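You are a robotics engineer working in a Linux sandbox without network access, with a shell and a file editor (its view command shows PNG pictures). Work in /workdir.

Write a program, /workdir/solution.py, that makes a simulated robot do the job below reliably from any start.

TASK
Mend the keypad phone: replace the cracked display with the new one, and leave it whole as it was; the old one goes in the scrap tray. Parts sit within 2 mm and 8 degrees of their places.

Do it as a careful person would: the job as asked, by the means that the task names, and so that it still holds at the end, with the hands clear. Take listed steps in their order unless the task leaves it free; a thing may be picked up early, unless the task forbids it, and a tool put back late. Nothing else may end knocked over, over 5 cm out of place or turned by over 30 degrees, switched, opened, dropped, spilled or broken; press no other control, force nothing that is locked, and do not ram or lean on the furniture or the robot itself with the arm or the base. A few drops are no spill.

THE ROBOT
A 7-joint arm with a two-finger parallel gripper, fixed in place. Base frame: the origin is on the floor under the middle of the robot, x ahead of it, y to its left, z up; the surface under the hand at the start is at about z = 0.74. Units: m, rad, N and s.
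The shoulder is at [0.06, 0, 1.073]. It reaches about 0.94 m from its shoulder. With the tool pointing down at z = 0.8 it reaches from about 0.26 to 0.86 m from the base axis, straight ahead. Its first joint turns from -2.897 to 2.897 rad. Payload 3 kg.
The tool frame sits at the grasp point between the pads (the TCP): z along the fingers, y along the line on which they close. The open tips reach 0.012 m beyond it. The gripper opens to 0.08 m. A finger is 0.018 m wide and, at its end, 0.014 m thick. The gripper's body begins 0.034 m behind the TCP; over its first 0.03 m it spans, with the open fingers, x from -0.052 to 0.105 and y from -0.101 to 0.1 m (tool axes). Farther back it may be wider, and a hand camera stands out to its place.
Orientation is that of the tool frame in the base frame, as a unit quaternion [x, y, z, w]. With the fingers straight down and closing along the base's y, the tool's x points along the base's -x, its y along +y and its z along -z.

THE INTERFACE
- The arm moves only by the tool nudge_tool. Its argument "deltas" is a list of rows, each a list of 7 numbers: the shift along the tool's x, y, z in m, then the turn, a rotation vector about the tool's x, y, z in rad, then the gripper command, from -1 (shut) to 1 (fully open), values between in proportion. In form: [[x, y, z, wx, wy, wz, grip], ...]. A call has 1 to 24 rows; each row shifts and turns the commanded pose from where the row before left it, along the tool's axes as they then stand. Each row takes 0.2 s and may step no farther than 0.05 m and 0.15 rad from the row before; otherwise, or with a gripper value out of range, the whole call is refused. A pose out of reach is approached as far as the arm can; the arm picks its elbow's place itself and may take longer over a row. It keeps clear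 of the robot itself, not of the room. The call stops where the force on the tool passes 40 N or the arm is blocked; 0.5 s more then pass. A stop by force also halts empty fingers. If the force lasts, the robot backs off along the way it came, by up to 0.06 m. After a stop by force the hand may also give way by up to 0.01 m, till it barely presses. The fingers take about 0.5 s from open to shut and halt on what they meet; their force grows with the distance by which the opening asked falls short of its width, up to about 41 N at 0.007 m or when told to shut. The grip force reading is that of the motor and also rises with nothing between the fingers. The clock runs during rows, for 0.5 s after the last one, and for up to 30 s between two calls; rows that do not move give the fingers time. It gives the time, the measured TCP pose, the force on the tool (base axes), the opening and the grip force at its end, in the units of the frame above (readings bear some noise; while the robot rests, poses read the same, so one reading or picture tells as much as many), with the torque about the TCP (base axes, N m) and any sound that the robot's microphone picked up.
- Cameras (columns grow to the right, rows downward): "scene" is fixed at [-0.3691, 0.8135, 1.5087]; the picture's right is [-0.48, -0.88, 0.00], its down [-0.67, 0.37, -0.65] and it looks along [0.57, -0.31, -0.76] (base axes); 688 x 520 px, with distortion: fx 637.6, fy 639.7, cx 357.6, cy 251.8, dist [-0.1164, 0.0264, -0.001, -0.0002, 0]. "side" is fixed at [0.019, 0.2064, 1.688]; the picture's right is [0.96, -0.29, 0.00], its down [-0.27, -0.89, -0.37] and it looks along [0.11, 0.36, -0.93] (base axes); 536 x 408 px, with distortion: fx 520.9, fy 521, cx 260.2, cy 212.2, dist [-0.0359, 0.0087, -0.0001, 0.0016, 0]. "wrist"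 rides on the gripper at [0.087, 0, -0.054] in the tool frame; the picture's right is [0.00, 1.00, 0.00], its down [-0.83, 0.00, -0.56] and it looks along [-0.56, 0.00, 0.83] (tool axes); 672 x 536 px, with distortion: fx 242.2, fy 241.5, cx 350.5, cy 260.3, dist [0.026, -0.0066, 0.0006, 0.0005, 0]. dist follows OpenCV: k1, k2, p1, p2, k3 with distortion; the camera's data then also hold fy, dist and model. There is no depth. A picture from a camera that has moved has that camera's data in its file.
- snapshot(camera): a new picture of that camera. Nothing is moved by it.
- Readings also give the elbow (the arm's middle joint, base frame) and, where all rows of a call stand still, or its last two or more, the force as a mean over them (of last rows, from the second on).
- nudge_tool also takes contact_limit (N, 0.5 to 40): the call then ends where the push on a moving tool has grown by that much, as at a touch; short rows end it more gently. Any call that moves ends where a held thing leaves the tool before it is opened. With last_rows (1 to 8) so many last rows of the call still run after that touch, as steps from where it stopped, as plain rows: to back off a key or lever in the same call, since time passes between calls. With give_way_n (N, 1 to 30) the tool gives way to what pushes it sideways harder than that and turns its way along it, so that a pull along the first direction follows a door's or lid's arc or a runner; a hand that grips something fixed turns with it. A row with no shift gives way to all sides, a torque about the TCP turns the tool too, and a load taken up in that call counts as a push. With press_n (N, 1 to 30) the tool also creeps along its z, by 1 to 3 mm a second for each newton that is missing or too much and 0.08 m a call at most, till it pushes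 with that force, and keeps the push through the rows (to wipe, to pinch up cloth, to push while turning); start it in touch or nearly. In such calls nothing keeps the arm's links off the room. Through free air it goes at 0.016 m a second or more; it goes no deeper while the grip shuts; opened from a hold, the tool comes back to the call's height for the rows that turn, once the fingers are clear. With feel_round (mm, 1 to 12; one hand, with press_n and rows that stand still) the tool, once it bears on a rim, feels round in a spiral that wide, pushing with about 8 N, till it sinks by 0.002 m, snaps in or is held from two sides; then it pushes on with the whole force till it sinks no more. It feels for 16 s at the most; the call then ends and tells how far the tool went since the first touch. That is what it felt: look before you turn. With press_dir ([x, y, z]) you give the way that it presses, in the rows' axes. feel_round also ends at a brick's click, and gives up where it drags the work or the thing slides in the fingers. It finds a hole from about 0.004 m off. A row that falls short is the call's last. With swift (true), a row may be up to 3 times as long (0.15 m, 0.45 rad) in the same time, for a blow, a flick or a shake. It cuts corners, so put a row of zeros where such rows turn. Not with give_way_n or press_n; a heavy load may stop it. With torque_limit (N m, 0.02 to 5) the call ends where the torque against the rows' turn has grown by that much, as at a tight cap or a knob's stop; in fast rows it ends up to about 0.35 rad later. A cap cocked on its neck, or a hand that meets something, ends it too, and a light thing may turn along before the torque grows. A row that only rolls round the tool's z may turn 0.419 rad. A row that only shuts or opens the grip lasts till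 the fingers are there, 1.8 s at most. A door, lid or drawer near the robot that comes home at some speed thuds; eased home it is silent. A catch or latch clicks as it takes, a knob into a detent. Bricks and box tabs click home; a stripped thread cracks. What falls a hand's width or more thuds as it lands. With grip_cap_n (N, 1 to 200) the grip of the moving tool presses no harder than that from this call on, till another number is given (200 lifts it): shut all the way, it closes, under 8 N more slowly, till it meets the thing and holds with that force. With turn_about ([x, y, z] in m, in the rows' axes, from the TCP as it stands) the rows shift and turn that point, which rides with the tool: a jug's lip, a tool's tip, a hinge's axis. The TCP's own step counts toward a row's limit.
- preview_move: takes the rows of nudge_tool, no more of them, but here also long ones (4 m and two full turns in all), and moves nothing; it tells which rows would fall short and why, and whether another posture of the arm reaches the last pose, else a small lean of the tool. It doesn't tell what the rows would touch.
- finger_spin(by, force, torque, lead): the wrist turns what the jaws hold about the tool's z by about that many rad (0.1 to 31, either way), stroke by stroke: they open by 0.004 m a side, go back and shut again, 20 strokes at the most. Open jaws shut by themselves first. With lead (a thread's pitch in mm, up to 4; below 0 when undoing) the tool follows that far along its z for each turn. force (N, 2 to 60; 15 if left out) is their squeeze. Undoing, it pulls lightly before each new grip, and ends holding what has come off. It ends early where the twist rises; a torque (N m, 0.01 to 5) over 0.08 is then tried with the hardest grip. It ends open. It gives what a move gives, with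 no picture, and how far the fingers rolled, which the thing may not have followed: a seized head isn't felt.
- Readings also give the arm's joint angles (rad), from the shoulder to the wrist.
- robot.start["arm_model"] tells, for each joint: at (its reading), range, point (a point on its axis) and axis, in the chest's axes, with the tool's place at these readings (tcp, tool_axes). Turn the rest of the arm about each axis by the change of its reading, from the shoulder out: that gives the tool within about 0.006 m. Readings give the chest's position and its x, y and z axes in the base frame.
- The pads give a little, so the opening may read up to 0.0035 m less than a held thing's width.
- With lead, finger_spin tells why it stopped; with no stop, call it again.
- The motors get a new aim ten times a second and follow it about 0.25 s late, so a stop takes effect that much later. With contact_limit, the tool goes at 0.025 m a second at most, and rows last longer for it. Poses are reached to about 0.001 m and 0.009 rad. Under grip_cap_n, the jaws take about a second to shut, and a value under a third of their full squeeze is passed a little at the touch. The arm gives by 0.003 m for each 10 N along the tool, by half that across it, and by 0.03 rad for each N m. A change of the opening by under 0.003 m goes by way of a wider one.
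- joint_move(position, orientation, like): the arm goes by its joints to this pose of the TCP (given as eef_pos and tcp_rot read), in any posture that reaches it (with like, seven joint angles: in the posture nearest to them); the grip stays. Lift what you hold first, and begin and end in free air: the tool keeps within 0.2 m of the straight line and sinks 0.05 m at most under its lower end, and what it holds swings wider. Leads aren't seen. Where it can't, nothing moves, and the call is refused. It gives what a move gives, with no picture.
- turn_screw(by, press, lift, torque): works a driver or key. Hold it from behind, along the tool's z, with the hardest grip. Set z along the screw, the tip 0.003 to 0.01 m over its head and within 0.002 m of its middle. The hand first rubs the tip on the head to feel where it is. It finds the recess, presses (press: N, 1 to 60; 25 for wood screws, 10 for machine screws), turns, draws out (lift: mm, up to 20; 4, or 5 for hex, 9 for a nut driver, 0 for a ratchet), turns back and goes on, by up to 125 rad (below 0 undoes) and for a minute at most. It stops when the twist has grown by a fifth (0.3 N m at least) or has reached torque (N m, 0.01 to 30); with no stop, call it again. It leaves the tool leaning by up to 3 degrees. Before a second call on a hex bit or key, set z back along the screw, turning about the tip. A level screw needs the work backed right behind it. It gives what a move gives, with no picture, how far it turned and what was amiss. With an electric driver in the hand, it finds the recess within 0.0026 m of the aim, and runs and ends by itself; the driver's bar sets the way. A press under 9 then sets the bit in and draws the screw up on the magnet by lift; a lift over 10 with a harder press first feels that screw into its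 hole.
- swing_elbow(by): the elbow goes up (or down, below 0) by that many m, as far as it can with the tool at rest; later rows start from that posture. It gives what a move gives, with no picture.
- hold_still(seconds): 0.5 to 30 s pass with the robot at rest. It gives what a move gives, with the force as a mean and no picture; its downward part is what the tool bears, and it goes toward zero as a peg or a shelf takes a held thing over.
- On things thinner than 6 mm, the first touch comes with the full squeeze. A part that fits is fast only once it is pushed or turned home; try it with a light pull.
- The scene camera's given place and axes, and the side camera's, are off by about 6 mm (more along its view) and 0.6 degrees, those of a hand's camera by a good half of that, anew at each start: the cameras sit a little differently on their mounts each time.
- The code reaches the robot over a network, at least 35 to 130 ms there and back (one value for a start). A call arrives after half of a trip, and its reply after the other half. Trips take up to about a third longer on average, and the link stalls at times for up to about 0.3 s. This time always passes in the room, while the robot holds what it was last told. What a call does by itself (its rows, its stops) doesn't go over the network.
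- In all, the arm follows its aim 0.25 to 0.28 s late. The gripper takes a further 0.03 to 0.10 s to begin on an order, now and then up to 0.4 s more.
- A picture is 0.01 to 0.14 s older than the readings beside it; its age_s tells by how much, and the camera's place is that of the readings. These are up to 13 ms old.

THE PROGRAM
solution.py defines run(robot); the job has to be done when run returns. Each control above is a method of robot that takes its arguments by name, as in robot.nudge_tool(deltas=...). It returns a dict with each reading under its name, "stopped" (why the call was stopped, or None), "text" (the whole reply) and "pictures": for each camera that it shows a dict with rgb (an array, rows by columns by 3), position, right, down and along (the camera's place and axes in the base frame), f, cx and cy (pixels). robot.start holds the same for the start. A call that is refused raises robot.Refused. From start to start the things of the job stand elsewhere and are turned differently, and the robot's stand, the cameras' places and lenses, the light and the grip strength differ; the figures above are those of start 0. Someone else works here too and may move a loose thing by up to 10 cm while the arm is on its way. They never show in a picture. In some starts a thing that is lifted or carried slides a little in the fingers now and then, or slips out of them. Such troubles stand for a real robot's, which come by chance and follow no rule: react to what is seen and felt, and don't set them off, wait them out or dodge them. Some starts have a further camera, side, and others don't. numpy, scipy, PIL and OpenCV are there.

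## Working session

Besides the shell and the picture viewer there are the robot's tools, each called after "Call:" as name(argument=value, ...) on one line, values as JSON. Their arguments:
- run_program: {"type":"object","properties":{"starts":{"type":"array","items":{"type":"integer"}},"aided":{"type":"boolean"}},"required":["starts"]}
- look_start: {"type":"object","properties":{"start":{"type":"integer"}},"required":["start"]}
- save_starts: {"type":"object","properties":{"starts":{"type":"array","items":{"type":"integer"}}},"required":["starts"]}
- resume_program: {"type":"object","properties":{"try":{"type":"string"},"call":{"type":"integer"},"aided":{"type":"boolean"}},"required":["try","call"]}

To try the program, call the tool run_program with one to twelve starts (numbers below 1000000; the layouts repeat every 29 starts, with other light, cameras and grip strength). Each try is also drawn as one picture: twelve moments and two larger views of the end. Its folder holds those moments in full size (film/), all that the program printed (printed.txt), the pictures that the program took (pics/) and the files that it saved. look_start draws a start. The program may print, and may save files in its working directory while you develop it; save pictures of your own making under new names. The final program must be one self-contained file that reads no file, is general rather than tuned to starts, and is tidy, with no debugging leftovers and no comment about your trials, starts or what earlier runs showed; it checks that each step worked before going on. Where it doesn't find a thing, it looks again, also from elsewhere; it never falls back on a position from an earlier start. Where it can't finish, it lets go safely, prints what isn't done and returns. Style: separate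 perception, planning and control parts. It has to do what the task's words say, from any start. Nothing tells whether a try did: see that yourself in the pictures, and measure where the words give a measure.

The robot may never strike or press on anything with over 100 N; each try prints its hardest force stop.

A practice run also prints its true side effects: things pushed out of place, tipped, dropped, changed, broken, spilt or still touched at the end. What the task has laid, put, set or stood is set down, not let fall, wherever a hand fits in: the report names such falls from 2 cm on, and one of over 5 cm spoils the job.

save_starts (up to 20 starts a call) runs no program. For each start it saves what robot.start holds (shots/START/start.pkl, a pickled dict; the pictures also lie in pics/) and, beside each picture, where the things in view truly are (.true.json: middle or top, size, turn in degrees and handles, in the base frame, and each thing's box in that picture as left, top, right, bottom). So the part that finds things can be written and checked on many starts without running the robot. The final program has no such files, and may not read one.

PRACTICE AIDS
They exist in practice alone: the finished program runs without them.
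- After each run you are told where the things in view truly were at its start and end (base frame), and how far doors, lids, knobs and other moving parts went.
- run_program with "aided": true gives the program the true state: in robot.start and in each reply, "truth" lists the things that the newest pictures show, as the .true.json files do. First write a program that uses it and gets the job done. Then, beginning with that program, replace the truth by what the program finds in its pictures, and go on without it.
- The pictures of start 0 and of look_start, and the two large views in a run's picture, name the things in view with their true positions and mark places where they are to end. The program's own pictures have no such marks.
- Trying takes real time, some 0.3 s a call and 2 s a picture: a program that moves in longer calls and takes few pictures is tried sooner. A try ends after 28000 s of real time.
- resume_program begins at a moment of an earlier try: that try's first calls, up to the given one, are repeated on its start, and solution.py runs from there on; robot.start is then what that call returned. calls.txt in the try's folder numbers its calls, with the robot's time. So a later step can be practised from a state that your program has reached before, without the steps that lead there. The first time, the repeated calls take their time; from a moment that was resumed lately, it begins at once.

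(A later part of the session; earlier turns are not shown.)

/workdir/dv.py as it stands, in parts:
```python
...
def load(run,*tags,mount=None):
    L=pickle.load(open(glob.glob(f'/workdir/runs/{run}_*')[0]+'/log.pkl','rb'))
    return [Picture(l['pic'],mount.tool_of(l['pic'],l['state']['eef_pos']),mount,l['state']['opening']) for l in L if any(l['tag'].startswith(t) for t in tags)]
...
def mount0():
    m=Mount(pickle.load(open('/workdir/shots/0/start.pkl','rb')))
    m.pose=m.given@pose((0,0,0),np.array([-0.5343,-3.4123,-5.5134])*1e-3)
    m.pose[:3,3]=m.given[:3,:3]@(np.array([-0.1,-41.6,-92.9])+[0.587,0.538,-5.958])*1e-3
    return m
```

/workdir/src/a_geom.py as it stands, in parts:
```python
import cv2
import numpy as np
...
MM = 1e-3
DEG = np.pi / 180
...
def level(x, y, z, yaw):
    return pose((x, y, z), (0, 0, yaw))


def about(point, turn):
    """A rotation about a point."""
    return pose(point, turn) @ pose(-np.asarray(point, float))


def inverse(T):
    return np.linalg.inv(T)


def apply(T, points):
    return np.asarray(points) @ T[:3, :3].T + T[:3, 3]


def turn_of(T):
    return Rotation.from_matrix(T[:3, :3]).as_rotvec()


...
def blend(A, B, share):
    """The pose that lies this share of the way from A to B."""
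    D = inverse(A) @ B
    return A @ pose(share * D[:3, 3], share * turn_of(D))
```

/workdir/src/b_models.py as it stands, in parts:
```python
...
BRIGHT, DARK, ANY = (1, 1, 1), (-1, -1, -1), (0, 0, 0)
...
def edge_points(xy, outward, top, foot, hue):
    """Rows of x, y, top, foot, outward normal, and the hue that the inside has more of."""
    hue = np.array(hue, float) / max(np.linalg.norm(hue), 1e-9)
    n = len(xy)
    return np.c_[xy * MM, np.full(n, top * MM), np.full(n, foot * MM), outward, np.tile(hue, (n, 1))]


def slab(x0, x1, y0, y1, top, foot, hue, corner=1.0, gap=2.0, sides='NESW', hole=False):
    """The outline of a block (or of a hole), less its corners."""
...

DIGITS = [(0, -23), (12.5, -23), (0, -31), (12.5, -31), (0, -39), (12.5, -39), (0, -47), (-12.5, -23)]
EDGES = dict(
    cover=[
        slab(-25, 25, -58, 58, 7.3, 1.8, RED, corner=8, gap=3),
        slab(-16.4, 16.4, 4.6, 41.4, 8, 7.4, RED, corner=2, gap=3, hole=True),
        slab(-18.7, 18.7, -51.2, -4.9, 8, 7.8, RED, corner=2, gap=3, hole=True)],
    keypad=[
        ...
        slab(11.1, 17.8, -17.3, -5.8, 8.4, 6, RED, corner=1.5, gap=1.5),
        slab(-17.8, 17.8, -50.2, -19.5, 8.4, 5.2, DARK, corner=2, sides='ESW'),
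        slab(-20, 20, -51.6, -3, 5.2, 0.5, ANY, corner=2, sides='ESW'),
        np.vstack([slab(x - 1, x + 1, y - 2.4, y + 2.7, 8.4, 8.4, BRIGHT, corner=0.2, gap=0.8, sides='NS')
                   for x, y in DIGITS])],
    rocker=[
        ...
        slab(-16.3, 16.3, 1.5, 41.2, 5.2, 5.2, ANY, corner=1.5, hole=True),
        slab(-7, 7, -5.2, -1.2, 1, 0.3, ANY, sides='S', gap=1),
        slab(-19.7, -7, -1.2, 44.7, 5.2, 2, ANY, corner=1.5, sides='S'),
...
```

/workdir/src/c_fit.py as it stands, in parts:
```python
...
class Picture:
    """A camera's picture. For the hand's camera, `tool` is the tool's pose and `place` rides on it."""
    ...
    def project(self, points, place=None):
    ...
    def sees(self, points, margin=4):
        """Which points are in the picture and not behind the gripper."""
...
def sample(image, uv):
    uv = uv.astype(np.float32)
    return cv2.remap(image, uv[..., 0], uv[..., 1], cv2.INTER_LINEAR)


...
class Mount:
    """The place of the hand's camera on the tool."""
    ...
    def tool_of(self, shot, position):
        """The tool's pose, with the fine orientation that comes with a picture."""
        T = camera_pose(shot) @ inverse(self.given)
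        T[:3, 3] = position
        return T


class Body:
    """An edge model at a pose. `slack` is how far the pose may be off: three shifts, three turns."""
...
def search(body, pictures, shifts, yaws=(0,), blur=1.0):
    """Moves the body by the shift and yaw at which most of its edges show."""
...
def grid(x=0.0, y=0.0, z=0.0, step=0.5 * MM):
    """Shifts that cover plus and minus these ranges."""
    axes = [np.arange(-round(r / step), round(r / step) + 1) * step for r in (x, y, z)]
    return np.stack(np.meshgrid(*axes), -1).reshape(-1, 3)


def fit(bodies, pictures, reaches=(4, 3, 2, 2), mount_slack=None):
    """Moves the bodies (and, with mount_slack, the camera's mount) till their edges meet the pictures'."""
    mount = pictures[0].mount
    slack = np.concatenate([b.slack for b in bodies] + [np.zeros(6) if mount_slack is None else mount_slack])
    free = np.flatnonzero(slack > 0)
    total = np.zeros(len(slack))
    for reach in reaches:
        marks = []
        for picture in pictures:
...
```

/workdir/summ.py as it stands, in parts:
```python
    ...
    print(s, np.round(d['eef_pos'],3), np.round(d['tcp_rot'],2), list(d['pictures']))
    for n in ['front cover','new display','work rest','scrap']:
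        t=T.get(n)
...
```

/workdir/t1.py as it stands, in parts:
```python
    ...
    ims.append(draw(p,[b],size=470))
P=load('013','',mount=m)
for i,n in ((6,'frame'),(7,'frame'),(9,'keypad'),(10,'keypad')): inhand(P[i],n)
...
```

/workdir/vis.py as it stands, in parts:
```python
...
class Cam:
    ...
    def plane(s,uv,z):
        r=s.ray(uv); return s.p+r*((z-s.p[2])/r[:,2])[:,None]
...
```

View /workdir/v/a.png

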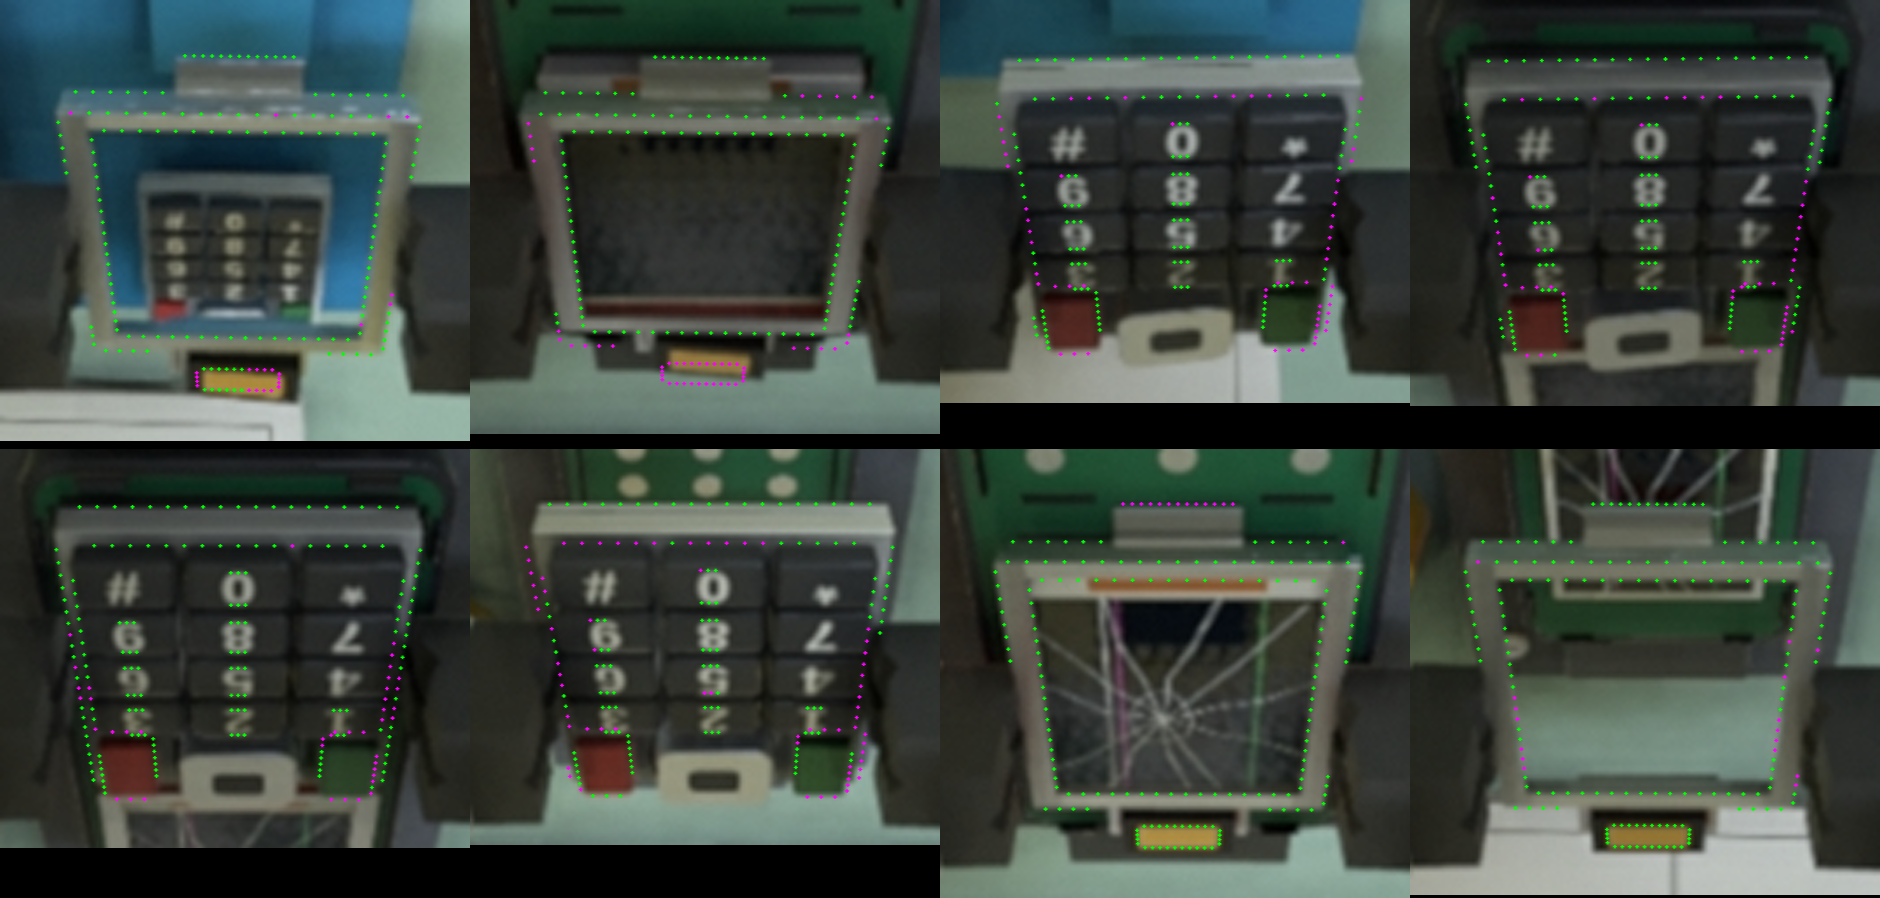

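```bash
cd /workdir; python - <<'E'
s=open('src/b_models.py').read()
s=s.replace("""        slab(-17.8, 17.8, -50.2, -19.5, 8.4, 5.2, DARK, corner=2, sides='ESW'),
        slab(-20, 20, -51.6, -3, 5.2, 0.5, ANY, corner=2, sides='ESW'),
        np.vstack([slab(x - 1, x + 1, y - 2.4, y + 2.7, 8.4, 8.4, BRIGHT, corner=0.2, gap=0.8, sides='NS')
                   for x, y in DIGITS])],""","""        slab(-17.8, 17.8, -50.2, -19.5, 8.4, 5.3, DARK, corner=2, sides='S'),
        slab(-20, 20, -51.6, -3, 5.2, 0.8, ANY, corner=2, sides='S')],""")
s=s.replace("""DIGITS = [(0, -23), (12.5, -23), (0, -31), (12.5, -31), (0, -39), (12.5, -39), (0, -47), (-12.5, -23)]
""","")
s=s.replace("-5.2, -1.2, 1, 0.3, ANY","-5.15, -1.2, 1, 0.8, ANY")
open('src/b_models.py','w').write(s)
s=open('src/c_fit.py').read()
s=s.replace("""def fit(bodies,""",'''def plan_view(picture, T, x, y, z):
    """The picture as seen from above on the plane z of frame T, and where it shows that plane."""
    points = apply(T, np.stack(np.broadcast_arrays(x[None], y[:, None], z), -1))
    return sample(picture.rgb, picture.project(points)), picture.sees(points)


def printed_edges(pictures, T, x0, x1, y0, y1, z, step=0.15):
    """Edge rows for the bright print on a level face whose pose is known (mm)."""
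    x, y = np.arange(x0, x1, step), np.arange(y0, y1, step)
    views = [plan_view(p, T, x * MM, y * MM, z * MM) for p in pictures]
    grey = sum(rgb.mean(2) * seen for rgb, seen in views) / np.maximum(sum(seen for _, seen in views), 1)
    gy, gx = np.gradient(cv2.GaussianBlur(grey, (0, 0), 1.0))
    size = np.hypot(gx, gy)
    unit = 2000 / size.max()
    ridge = cv2.Canny((gx * unit).astype(np.int16), (gy * unit).astype(np.int16), 900, 900, L2gradient=True)
    j, i = np.nonzero(ridge)
    order = np.argsort(-size[j, i])
    keep = order[np.unique(np.c_[j, i][order] // 8, axis=0, return_index=True)[1]]
    j, i = j[keep], i[keep]
    return edge_points(np.c_[x[i], y[j]], -np.c_[gx[j, i], gy[j, i]] / size[j, i, None], z, z, BRIGHT)


def fit(bodies,''')
open('src/c_fit.py','w').write(s)
s=open('t1.py').read()
s=s.replace("P=load('013'","E=printed_edges(load('008','[0.12',mount=m)[:11:2],T,-17,17,-50,-20,8.5); print(E.shape); EDGES['keypad'].append(E)\nP=load('013'")
open('t1.py','w').write(s)
E
python t1.py | grep -v 'keypad [01]\|frame [0-3]'
```

```text
(182, 9)
frame in hand [-0.09  2.13  0.52] [-0.06  0.25 -0.07] m 0.86 s 0.88 | vs seat [-196.65  -20.76   34.67] [-0.21  0.13  0.34] 0.04
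frame in hand [-0.22  0.97  0.53] [-1.47  0.13 -0.87] m 0.81 s 0.88 | vs seat [-0.09  1.29  1.99] [-1.56  0.46 -0.81] 0.04
keypad in hand [-0.04  1.34  0.59] [-0.22 -1.78 -0.17] m 0.78 s 1.00 | vs seat [-193.61  104.08   35.35] [-0.27 -1.67 -0.25] 0.04
keypad in hand [-0.03  0.68  1.01] [-0.3  -1.7  -0.13] m 0.83 s 1.00 | vs seat [-0.26 -0.02  1.27] [-0.49 -1.33 -0.09] 0.04
keypad gripped: keypad in hand [-0.06  0.88  1.  ] [-0.2  -0.45 -0.07] m 0.89 s 1.00 | vs seat [ 0.05 -0.18  0.36] [-0.23 -0.23 -0.18] 0.05
keypad held: keypad in hand [-0.09  0.33  0.42] [-0.41 -0.24 -0.08] m 0.78 s 1.00 | vs seat [-1.18 -0.37 36.18] [-0.61 -0.03 -0.11] 0.04
frame gripped: frame in hand [-0.04 -3.57  0.96] [ 0.12 -0.2   0.07] m 0.99 s 0.87 | vs seat [-0.07 -0.22  0.44] [-0.28 -0.07  0.01] 0.04
frame held: frame in hand [-0.03 -3.63  0.92] [-0.02 -0.09  0.04] m 0.88 s 0.88 | vs seat [ 1.55 -0.77 37.51] [-0.41  0.03 -0.02] 0.04
frame 4 S d,top,foot [ 0.   -0.    0.25] n back/front 13 104 inl 1.00 0.78 str 26 34
frame 5 S d,top,foot [-0.42  0.   -0.11] n back/front 0 54 inl 0.00 0.48 str 0 45
frame 6 S d,top,foot [-0.51  0.   -0.22] n back/front 0 54 inl 0.00 0.50 str 0 43
keypad 2 S d,top,foot [-0.02  0.08  0.01] n back/front 221 68 inl 0.31 0.82 str 15 37
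keypad 3 S d,top,foot [-0.05  0.56  0.14] n back/front 247 76 inl 0.53 0.91 str 27 31
keypad 4 O d,top,foot [-0.12  0.22  0.  ] n back/front 3094 0 inl 0.75 0.00 str 78 0
```

View /workdir/v/a.png

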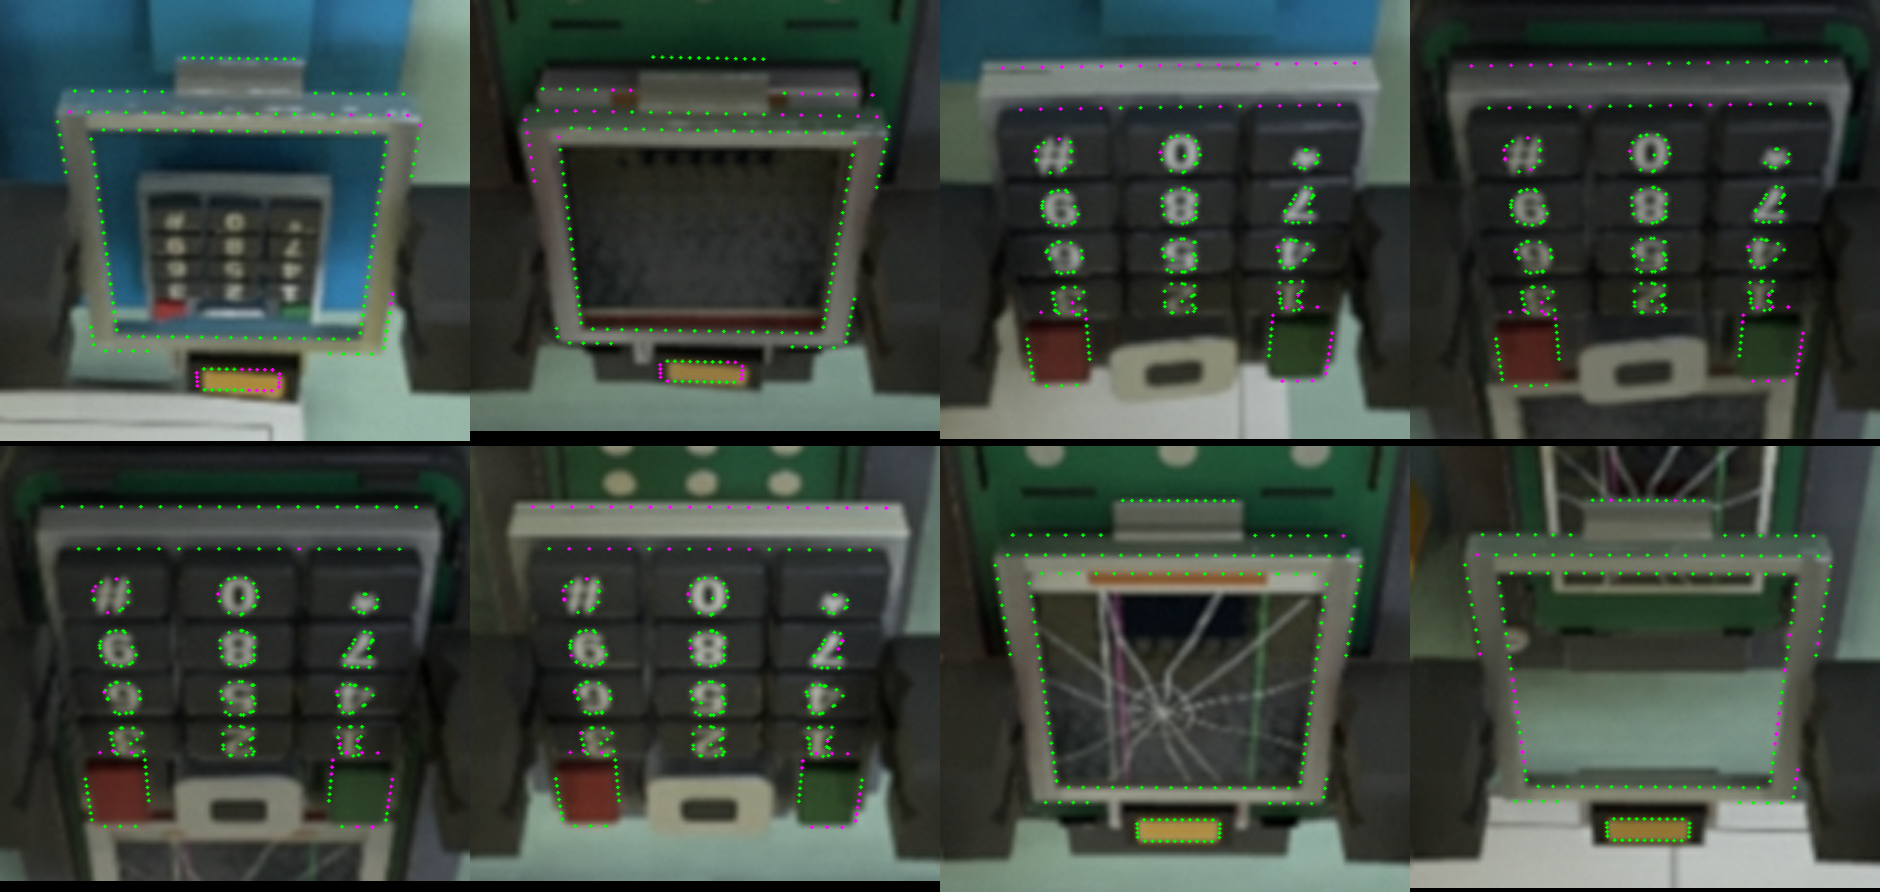

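```bash
cd /workdir; cat > src/e_arm.py <<'E'


# ------------------------------------------------------------ control: the arm

STIFFNESS = np.array([6700.0, 6700.0, 3300.0])


class Arm:
    """Moves the tool. Rows are steps from the commanded pose, which is tracked here as `aim`."""

    def __init__(self, robot):
        self.robot, self.reading = robot, robot.start
        self.aim, self.doubt = self.pose, 0.5 * MM
        self.jaws = float(np.clip(self.opening / 0.04 - 1, -1, 1))
        self.sounds = []
        self.random = np.random.default_rng(0)

    @property
    def pose(self):
        return pose(self.reading['eef_pos'], Rotation.from_quat(self.reading['tcp_rot']).as_rotvec())

    @property
    def opening(self):
        return self.reading['opening']

    @property
    def force(self):
        return np.array(self.reading.get('mean force', self.reading['contact_force']))

    def send(self, rows, **options):
        """Runs the rows; tells whether all of them ran."""
        for first in range(0, len(rows), 24):
            deltas = [[float(v) for v in row] + [self.jaws] for row in rows[first:first + 24]]
            self.reading = self.robot.nudge_tool(deltas=deltas, **options)
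            self.sounds += re.findall('[a-z]+', str(self.reading.get('heard') or ''))
            if self.reading['stopped']:
                return False
        return True

    def rows(self, start, goal, step, turn=0.12):
        shift, spin = goal[:3, 3] - start[:3, 3], turn_of(inverse(start) @ goal)
        count = int(max(1, np.ceil(np.linalg.norm(shift) / step), np.ceil(np.linalg.norm(spin) / turn)))
        return [np.r_[(start @ pose(turn=spin * i / count))[:3, :3].T @ shift, spin] / count for i in range(count)]

    def move(self, *goals, step=0.04, turn=0.12, rest=1, **options):
        """Goes through the goals in straight lines; tells whether it got there unstopped."""
        rows, start = [], self.aim
        for goal in goals:
            rows += self.rows(start, goal, step, turn)
            self.doubt = np.hypot(self.doubt, 0.005 * np.linalg.norm(goal[:3, 3] - start[:3, 3]))
            start = goal
        self.aim = start.copy()
        arrived = self.send(rows + [np.zeros(6)] * rest, **options)
        if not arrived or 'press_n' in options:
            self.resync()
        elif rest and np.linalg.norm(self.force) < 2:
            self.learn()
        return arrived

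    def learn(self):
        """Corrects the tracked aim by the measured pose, which scatters about it."""
        gain = self.doubt ** 2 / (self.doubt ** 2 + (0.6 * MM) ** 2)
        position = self.aim[:3, 3] + gain * (self.pose[:3, 3] - self.aim[:3, 3])
        self.aim = blend(self.aim, self.pose, 0.15)
        self.aim[:3, 3] = position
        self.doubt = max(self.doubt * np.sqrt(1 - gain), 0.25 * MM)

    def resync(self):
        """Works the aim out anew from the measured pose and the push that bends the arm."""
        if np.linalg.norm(turn_of(inverse(self.aim) @ self.pose)) > 0.025:
            self.aim = self.pose
        self.aim[:3, 3] = self.pose[:3, 3] - self.force / STIFFNESS
        self.doubt = 0.8 * MM

    def settle(self, goal, within, tries=14):
        """Each move lands a little differently: repeats it till the tool is within these bounds (tool axes)."""
        for attempt in range(tries):
            if np.all(np.abs((inverse(goal) @ self.pose)[:3, 3]) <= np.multiply(within, 1 + 0.04 * attempt)):
                return True
            jitter = self.random.uniform(-1, 1, 6) * np.r_[np.multiply(within, 0.6), 0.002, 0.002, 0.001]
            self.move(goal @ pose(jitter[:3], jitter[3:]))
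        return False

    def open(self, width):
        self.jaws = float(np.clip(width / 0.04 - 1, -1, 1))
        self.send([np.zeros(6)] * 3)

    def shut(self, force):
        self.jaws = -1.0
        self.send([np.zeros(6)] * 4, grip_cap_n=force)
E
sed -i 's/^import cv2$/import re\n\nimport cv2/' src/a_geom.py
cat > harness.py <<'E'
import glob,pickle,sys
for f in sorted(glob.glob('/workdir/src/[a-z]_*.py')): exec(compile(open(f).read(),f,'exec'))
np.set_printoptions(suppress=True,linewidth=200,precision=2)
def show(T): return np.r_[T[:3,3]*1000,turn_of(T)/DEG]
class Recorder:
    def __init__(s,robot,verbose=False):
        s.r=robot; s.start=robot.start; s.Refused=robot.Refused; s.last=robot.start; s.log=[]; s.tag=''; s.T={}; s.verbose=verbose; s.n=0; s.upd(robot.start)
    def upd(s,r):
        for t in r.get('truth') or []: s.T[t['name']]=t
    def snapshot(s,camera):
        r=s.r.snapshot(camera=camera); s.upd(r); s.n+=1
        s.log.append(dict(tag=s.tag,n=s.n,cam=camera,pic=r['pictures'][camera],state={k:v for k,v in s.last.items() if k not in('pictures','truth','text')},truth=r.get('truth')))
        return r
    def __getattr__(s,name):
        f=getattr(s.r,name)
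        def g(**k):
            r=f(**k); s.n+=1
            if 'eef_pos' in r: s.last=r
            if 'eef_pos' in r and (s.verbose or r.get('heard')): s.say(f"   #{s.n} {len(k.get('deltas',()))} { {a:b for a,b in k.items() if a!='deltas'} or ''}")
            return r
        return g
    def say(s,tag):
        L=s.last
        print(tag,np.array(L['eef_pos'])*1000,'F',L.get('mean force',L['contact_force']),'M',L['ft_torque'],'op',L['opening'],L['gripper_force'],(L['stopped'] or '')[:60],L.get('heard',''),'t',L['time_s'])
    def truth(s,*names):
        for n in names:
            t=s.T.get(n); print('   truth',n,t and (t.get('centre'),t.get('yaw'),t.get('tilt'),t.get('foot_top_z')))
    def save(s): pickle.dump(s.log,open('log.pkl','wb'))
E
cat > exp1.py <<'E'
import sys; sys.path.insert(0,'/workdir')
from harness import *
DOWN=np.array([[0,-1,0,0],[-1,0,0,0],[0,0,-1,0],[0,0,0,1.]])
P=dict(cover=(50,0,13.9,200,(25,58)),keypad=(40,-27.5,15.2,20,(20,24.4)),frame=(39.4,22,13.9,20,(19.5,23)),display=(36,21.5,14.2,20,(18,21)))
RID=dict(keypad='rocker',frame='speaker')
TN=dict(cover=['front cover'],keypad=['keypad','menu rocker'],frame=['display frame','ear speaker'],display=['new display'])
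def model(n): return np.vstack(EDGES[n])
def up(T,d): return pose((0,0,d))@T
def atz(T,z): T=T.copy(); T[2,3]=z; return T
class X:
    def __init__(s,robot):
        s.R=Recorder(robot); s.a=Arm(s.R)
        s.m=m=Mount(pickle.load(open('/workdir/shots/0/start.pkl','rb')))
        m.pose=m.given@pose((0,0,0),np.array([-0.5343,-3.4123,-5.5134])*1e-3)
        m.pose[:3,3]=m.given[:3,:3]@(np.array([-0.1,-41.6,-92.9])+[0.587,0.538,-5.958])*1e-3
        s.T=level(0.12017,0.59936,0.77004,-0.001)
        L=pickle.load(open('/workdir/runs/008_start0/log.pkl','rb'))[:11:2]
        EDGES['keypad'].append(printed_edges([Picture(l['pic'],m.tool_of(l['pic'],l['state']['eef_pos']),m,.08) for l in L],s.T,-17,17,-50,-20,8.7))
    def snap(s,tag=''):
        s.R.tag=tag; sh=s.R.snapshot(camera='wrist')['pictures']['wrist']
        return Picture(sh,s.m.tool_of(sh,s.a.reading['eef_pos']),s.m,s.a.opening)
    def G(s,n): return pose((0,P[n][1]*MM,P[n][2]*MM))@DOWN
    def rel(s,n,A,B):
        D=inverse(A)@B; c=np.array([0,P[n][1]*MM,0]); return np.r_[(apply(D,c)-c)*1000,turn_of(D)/DEG]
    def rider(s,n,T,pics):
        if n in RID:
            b=Body(model(RID[n]),T,[.002,.002,.001,.1,.1,.1]); fit([b],pics,reaches=(3,2,2))
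            D=inverse(T)@b.pose; print('      rider',(apply(D,b.centre)-b.centre)*1000,turn_of(D)/DEG,'%.2f'%b.match)
    def locate(s,n,T,tag,yaws=(0.5,-0.5)):
        a=s.a; pics=[]
        for y in yaws:
            g=atz(T@s.G(n),0.815)@pose((-0.012,0,0),(0,0,y))
            a.move(atz(a.aim,max(0.812,a.aim[2,3])),g,rest=2); pics.append(s.snap(tag))
        b=Body(model(n),T,[.003,.003,.002,.05,.05,.05]); search(b,pics,grid(2*MM,3*MM),blur=0.8); fit([b],pics,reaches=(3,2,2))
        print(tag,n,'vs expected',s.rel(n,T,b.pose),'%.2f'%b.match); s.rider(n,b.pose,pics); s.R.truth(*TN[n])
        return b.pose
    def inhand(s,n,H,tag):
        p=s.snap(tag); b=Body(model(n),p.tool@H,[.0005,.002,.0005,.03,.03,.02])
        search(b,[p],grid(0,2*MM,0),blur=0.7); fit([b],[p],reaches=(3,2,2))
        print('   ',tag,n,'vs prior',s.rel(n,p.tool@H,b.pose),'%.2f'%b.match); s.rider(n,b.pose,[p])
        return inverse(p.tool)@b.pose
    def pick(s,n,T,gentle=True,dz=0,dx=0):
        a=s.a; g=T@s.G(n)@pose((0,dx,-dz)); w=P[n][0]*MM
        a.open(w+0.006); a.move(atz(a.aim,max(0.805,a.aim[2,3])),atz(g,0.805),up(g,0.005),step=0.03); a.move(g); ok=a.settle(g,(0.0012,0.0005,0.0004))
        if gentle: a.shut(6); s.R.say(f'   gentle {show(inverse(g)@a.pose)[:3]}')
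        a.shut(P[n][3]); s.R.say(f'   shut {show(inverse(g)@a.pose)[:3]}')
        H=inverse(a.pose)@T; H[1,3]=0; H[:3,:3]=DOWN[:3,:3].T; H[0,3]=(inverse(a.pose)@T@pose((0,P[n][1]*MM,0)))[0,3]+P[n][1]*MM
        a.move(up(a.aim,0.006),step=0.001); s.R.say('   lifted')
        a.move(atz(a.aim,0.803),step=0.01,rest=2)
        return s.inhand(n,H,'held')
    def put(s,n,H,T):
        a=s.a; g=T@inverse(H)
        a.move(atz(g,0.803),up(g,0.004),step=0.025); a.move(up(g,0.003)); a.move(up(g,-0.003),step=0.0007,contact_limit=2,rest=0); s.R.say(f'   set {show(inverse(g)@a.pose)[:3]}')
        T=a.pose@H
        a.open(P[n][0]*MM+0.006); a.move(atz(a.aim,0.805),step=0.015)
        return T
    def tuck(s,n,H,corner,outer,tilt,inset=0.0015,over=0.0008,f=2.5,fin=6,err=(0,0,0),clear=0.005):
        a=s.a; T=s.T@about((0,P[n][1]*MM,0),(0,0,err[2]))@pose((err[0],err[1],0)); sx,sy=corner; half=P[n][4]
        c=np.array([sx*half[0],P[n][1]+sy*half[1],0])*MM
        Q=about(c,(-sy*tilt[1],sx*tilt[0],0)); d=np.array([sx,sy,0.])*(1 if outer else -1); Hi=inverse(H)
        def say(t): s.R.say(f'    {t} {s.rel(n,s.T,a.pose@H)} corner {(apply(inverse(s.T)@a.pose@H,c)-c)*1000}')
        g=T@pose(d*inset)@Q@Hi
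        a.move(atz(g,0.803),up(g,clear+0.003),step=0.025); a.move(up(g,clear)); a.settle(up(g,clear),(0.0006,0.0006,0.001))
        a.move(up(g,-0.003),step=0.0006,contact_limit=1.5,rest=0); say('touch')
        a.move(a.aim,rest=3,press_n=f); say('down')
        def lateral(goal):
            goal=goal.copy(); goal[2,3]=a.aim[2,3]; return goal
        a.move(lateral(T@pose(-d*over)@Q@Hi),step=0.0006,rest=3,press_n=f); say('slid')
        a.move(lateral(T@pose(-d*over)@Hi),turn=0.008,rest=4,press_n=f); say('flat')
        a.move(lateral(T@Hi),step=0.0004,rest=6,press_n=fin); say('home')
    def release(s,n):
        a=s.a; a.move(up(a.aim,max(0,a.force[2]-1)/3300),rest=1); a.open(P[n][0]*MM+0.006); s.R.say('    open'); a.move(atz(a.aim,0.805),step=0.015)
E
cat > solution.py <<'E'
import sys; sys.path.insert(0,'/workdir')
from exp1 import *
def run(robot):
    x=X(robot); a=x.a; T=x.T
    try:
        a.move(atz(T@x.G('cover'),0.95),rest=2)
        M=T@pose((-0.155,-0.015,0)); M[2,3]=0
        spots=dict(cover=M@pose((.035,.055,.753)),keypad=M@pose((-.04,.092+.0275,.753)),frame=M@pose((0,-.095-.022,.744)))
        where={}
        for n in ('cover','keypad','frame'):
            print('==',n); H=x.pick(n,T); e=x.put(n,H,spots[n]); where[n]=x.locate(n,e,'rest')
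        print('== old'); H=x.pick('display',T); x.put('display',H,level(.237,.643-.0215,.744,0))
        N=x.locate('display',level(.197,.4675,.753,8*DEG)@pose((0,-.0215,0)),'new'); H=x.pick('display',N)
        x.tuck('display',H,(1,1),False,(2*DEG,2*DEG)); x.release('display'); x.locate('display',T,'seated')
        print('== frame',x.R.n); H=x.pick('frame',where['frame'])
        x.tuck('frame',H,(1,1),True,(2*DEG,2*DEG),fin=12,clear=0.006); x.release('frame'); x.locate('frame',T,'seated')
        print('== keypad',x.R.n); H=x.pick('keypad',where['keypad'])
        x.tuck('keypad',H,(1,-1),False,(2*DEG,2*DEG)); x.release('keypad'); x.locate('keypad',T,'seated')
        print('== cover',x.R.n); H=x.pick('cover',where['cover'])
        x.tuck('cover',H,(1,1),True,(2*DEG,1*DEG),fin=15,inset=0.001); x.release('cover'); x.locate('cover',T,'seated')
        print(x.R.n,a.sounds)
    finally: x.R.save()
E
```

```text
(no output)
```

Call:
run_program(starts=[0], aided=true)

```text
start 0: the program ran to its end; ended at 278 s after 180 calls; force stops 0; side effects: none; picture: runs/014_start0/film.png
truly, at the start (base frame, m): new display middle [0.197, 0.468, 0.755], turned 8.0 degrees; keypad middle [0.12, 0.572, 0.774], turned 0.0 degrees; menu rocker middle [0.12, 0.588, 0.777], turned 0.0 degrees; display frame middle [0.12, 0.625, 0.773], turned 0.0 degrees; front cover middle [0.12, 0.6, 0.774], turned 0.0 degrees; cracked display middle [0.12, 0.621, 0.772], turned 0.0 degrees; scrap top [0.237, 0.643, 0.744], turned -46.0 degrees; thumb nut middle [-0.193, 0.529, 0.752], turned 180.0 degrees; nylon washer middle [-0.238, 0.481, 0.755], turned 0.0 degrees; thumb nut middle [-0.193, 0.582, 0.752], turned 180.0 degrees; nylon washer middle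 [-0.238, 0.547, 0.755], turned 0.0 degrees; work rest middle [-0.035, 0.585, 0.75], turned 0.0 degrees; corner block middle [-0.301, 0.48, 0.753], turned 0.0 degrees; thumb nut middle [-0.193, 0.634, 0.752], turned 180.0 degrees; nylon washer middle [-0.238, 0.613, 0.755], turned 0.0 degrees; fittings board middle [-0.25, 0.58, 0.746], turned 0.0 degrees
truly, at the end (base frame, m): new display middle [0.12, 0.621, 0.772], turned 0.0 degrees; keypad middle [0.121, 0.572, 0.774], turned 0.0 degrees; menu rocker middle [0.121, 0.587, 0.777], turned 0.0 degrees; display frame middle [0.12, 0.625, 0.773], turned 0.0 degrees; front cover middle [0.12, 0.6, 0.774], turned 0.0 degrees; cracked display middle [0.236, 0.643, 0.746], turned 0.0 degrees; scrap top [0.237, 0.643, 0.744], turned -46.0 degrees; scrap tray middle [0.237, 0.643, 0.751], turned -46.0 degrees; work rest middle [-0.035, 0.585, 0.75], turned 0.0 degrees; display rest middle [0.197, 0.468, 0.746], turned 5.0 degrees; keypad phone leaflet middle [0.117, 0.846, 0.873], turned -1.0 degrees; thumb nut middle [-0.193, 0.634, 0.752], turned 180.0 degrees; thumb nut middle [-0.193, 0.582, 0.752], turned 180.0 degrees; thumb nut middle [-0.193, 0.687, 0.752], turned 180.0 degrees; thumb nut middle [-0.193, 0.529, 0.752], turned 180.0 degrees; nylon washer middle [-0.238, 0.613, 0.755], turned 0.0 degrees
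op 0.039 18.6   t 227.2
    flat [ 0.34 -0.07  0.11  0.12 -0.17 -0.21] corner [ 0.25 -0.14  0.12] [120.3 570.6 784.9] F [-0.99, 3.07, 2.62] M [-0.02, -0.07, -0.03] op 0.039 17.9   t 230.0
    home [ 0.34 -0.07  0.01  0.12 -0.17 -0.21] corner [ 0.25 -0.14  0.02] [120.3 570.6 784.8] F [-0.94, 1.42, 5.86] M [-0.05, -0.03, -0.05] op 0.039 18.4   t 232.2
    open [119.8 569.4 783.9] F [0.24, 0.38, 0.48] M [-0.01, -0.05, 0.02] op 0.0465 0.1   t 234.6
seated keypad vs expected [ 0.32 -0.41 -0.01  0.22 -0.16 -0.1 ] 0.94
      rider [ 0.14 -0.4  -0.21] [ 0.55 -0.11  0.14] 0.99
   truth keypad ([0.121, 0.572, 0.774], 0.0, 0, [0.77, 0.778])
   truth menu rocker ([0.121, 0.587, 0.777], 0.0, 0, [0.775, 0.78])
== cover 157
   gentle [-0.37  0.33  0.04] [ -0.4 639.8 766.8] F [0.09, -0.12, -0.21] M [-0.03, 0.0, 0.0] op 0.0497 4.8   t 248.1
   shut [-0.37  0.33  0.04] [ -0.4 639.8 766.8] F [0.08, -0.01, -0.09] M [0.01, 0.01, 0.0] op 0.0498 39.3   t 249.5
   lifted [  0.8 640.3 772.6] F [-0.3, 0.6, -0.4] M [0.02, 0.0, 0.0] op 0.0498 38.9   t 251.7
    held cover vs prior [-0.08 -0.01  0.18  0.25  0.34 -0.29] 0.84
    touch [ 0.65  0.01  2.   -0.81  2.04 -0.07] corner [ 0.7  -0.04  0.29] [121.3 600.  785.7] F [-0.2, -0.1, 0.5] M [-0.01, 0.05, 0.01] op 0.0498 39.2 stopped in row 11: the force on the tool changed by as much   t 260.6
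    down [ 1.05  0.41  1.9  -0.81  2.04 -0.07] corner [1.09 0.36 0.19] [121.7 600.4 785.6] F [-0.85, -0.39, 2.55] M [0.13, -0.07, -0.04] op 0.0498 39.3   t 262.1
    slid [-0.45  0.04  2.   -0.65  2.04 -0.16] corner [-0.32 -0.03  0.45] [120.2 600.  785.7] F [1.9, 3.74, 1.52] M [0.12, -0.09, -0.02] op 0.0498 38.7   t 264.1
    flat [-0.04  0.02  0.89  0.08  0.34  0.09] corner [-0.14  0.06  0.82] [120.2 599.8 784.6] F [1.93, 4.03, 2.21] M [0.05, -0.05, -0.1] op 0.0498 39.4   t 266.5
   #173 8 {'press_n': 15} [120.1 600.2 783.4] F [0.65, -1.71, 15.08] M [-0.26, -0.22, 0.0] op 0.0498 39.7  snap, pop t 268.7
    home [ 0.03  0.44 -0.31  0.17 -0.39 -0.07] corner [0.1  0.41 0.03] [120.1 600.2 783.4] F [0.65, -1.71, 15.08] M [-0.26, -0.22, 0.0] op 0.0498 39.7  snap, pop t 268.7
   #175 3  [120.1 600.2 783.4] F [0.14, 0.11, -0.17] M [0.02, 0.01, -0.03] op 0.0566 0.0  pop t 271.5
    open [120.1 600.2 783.4] F [0.14, 0.11, -0.17] M [0.02, 0.01, -0.03] op 0.0566 0.0  pop t 271.5
seated cover vs expected [ 0.04  0.31  0.52  0.3  -0.06  0.25] 0.83
   truth front cover ([0.12, 0.6, 0.774], 0.0, 0, [0.77, 0.778])
180 ['pop', 'pop', 'snap', 'snap', 'pop', 'pop']
```

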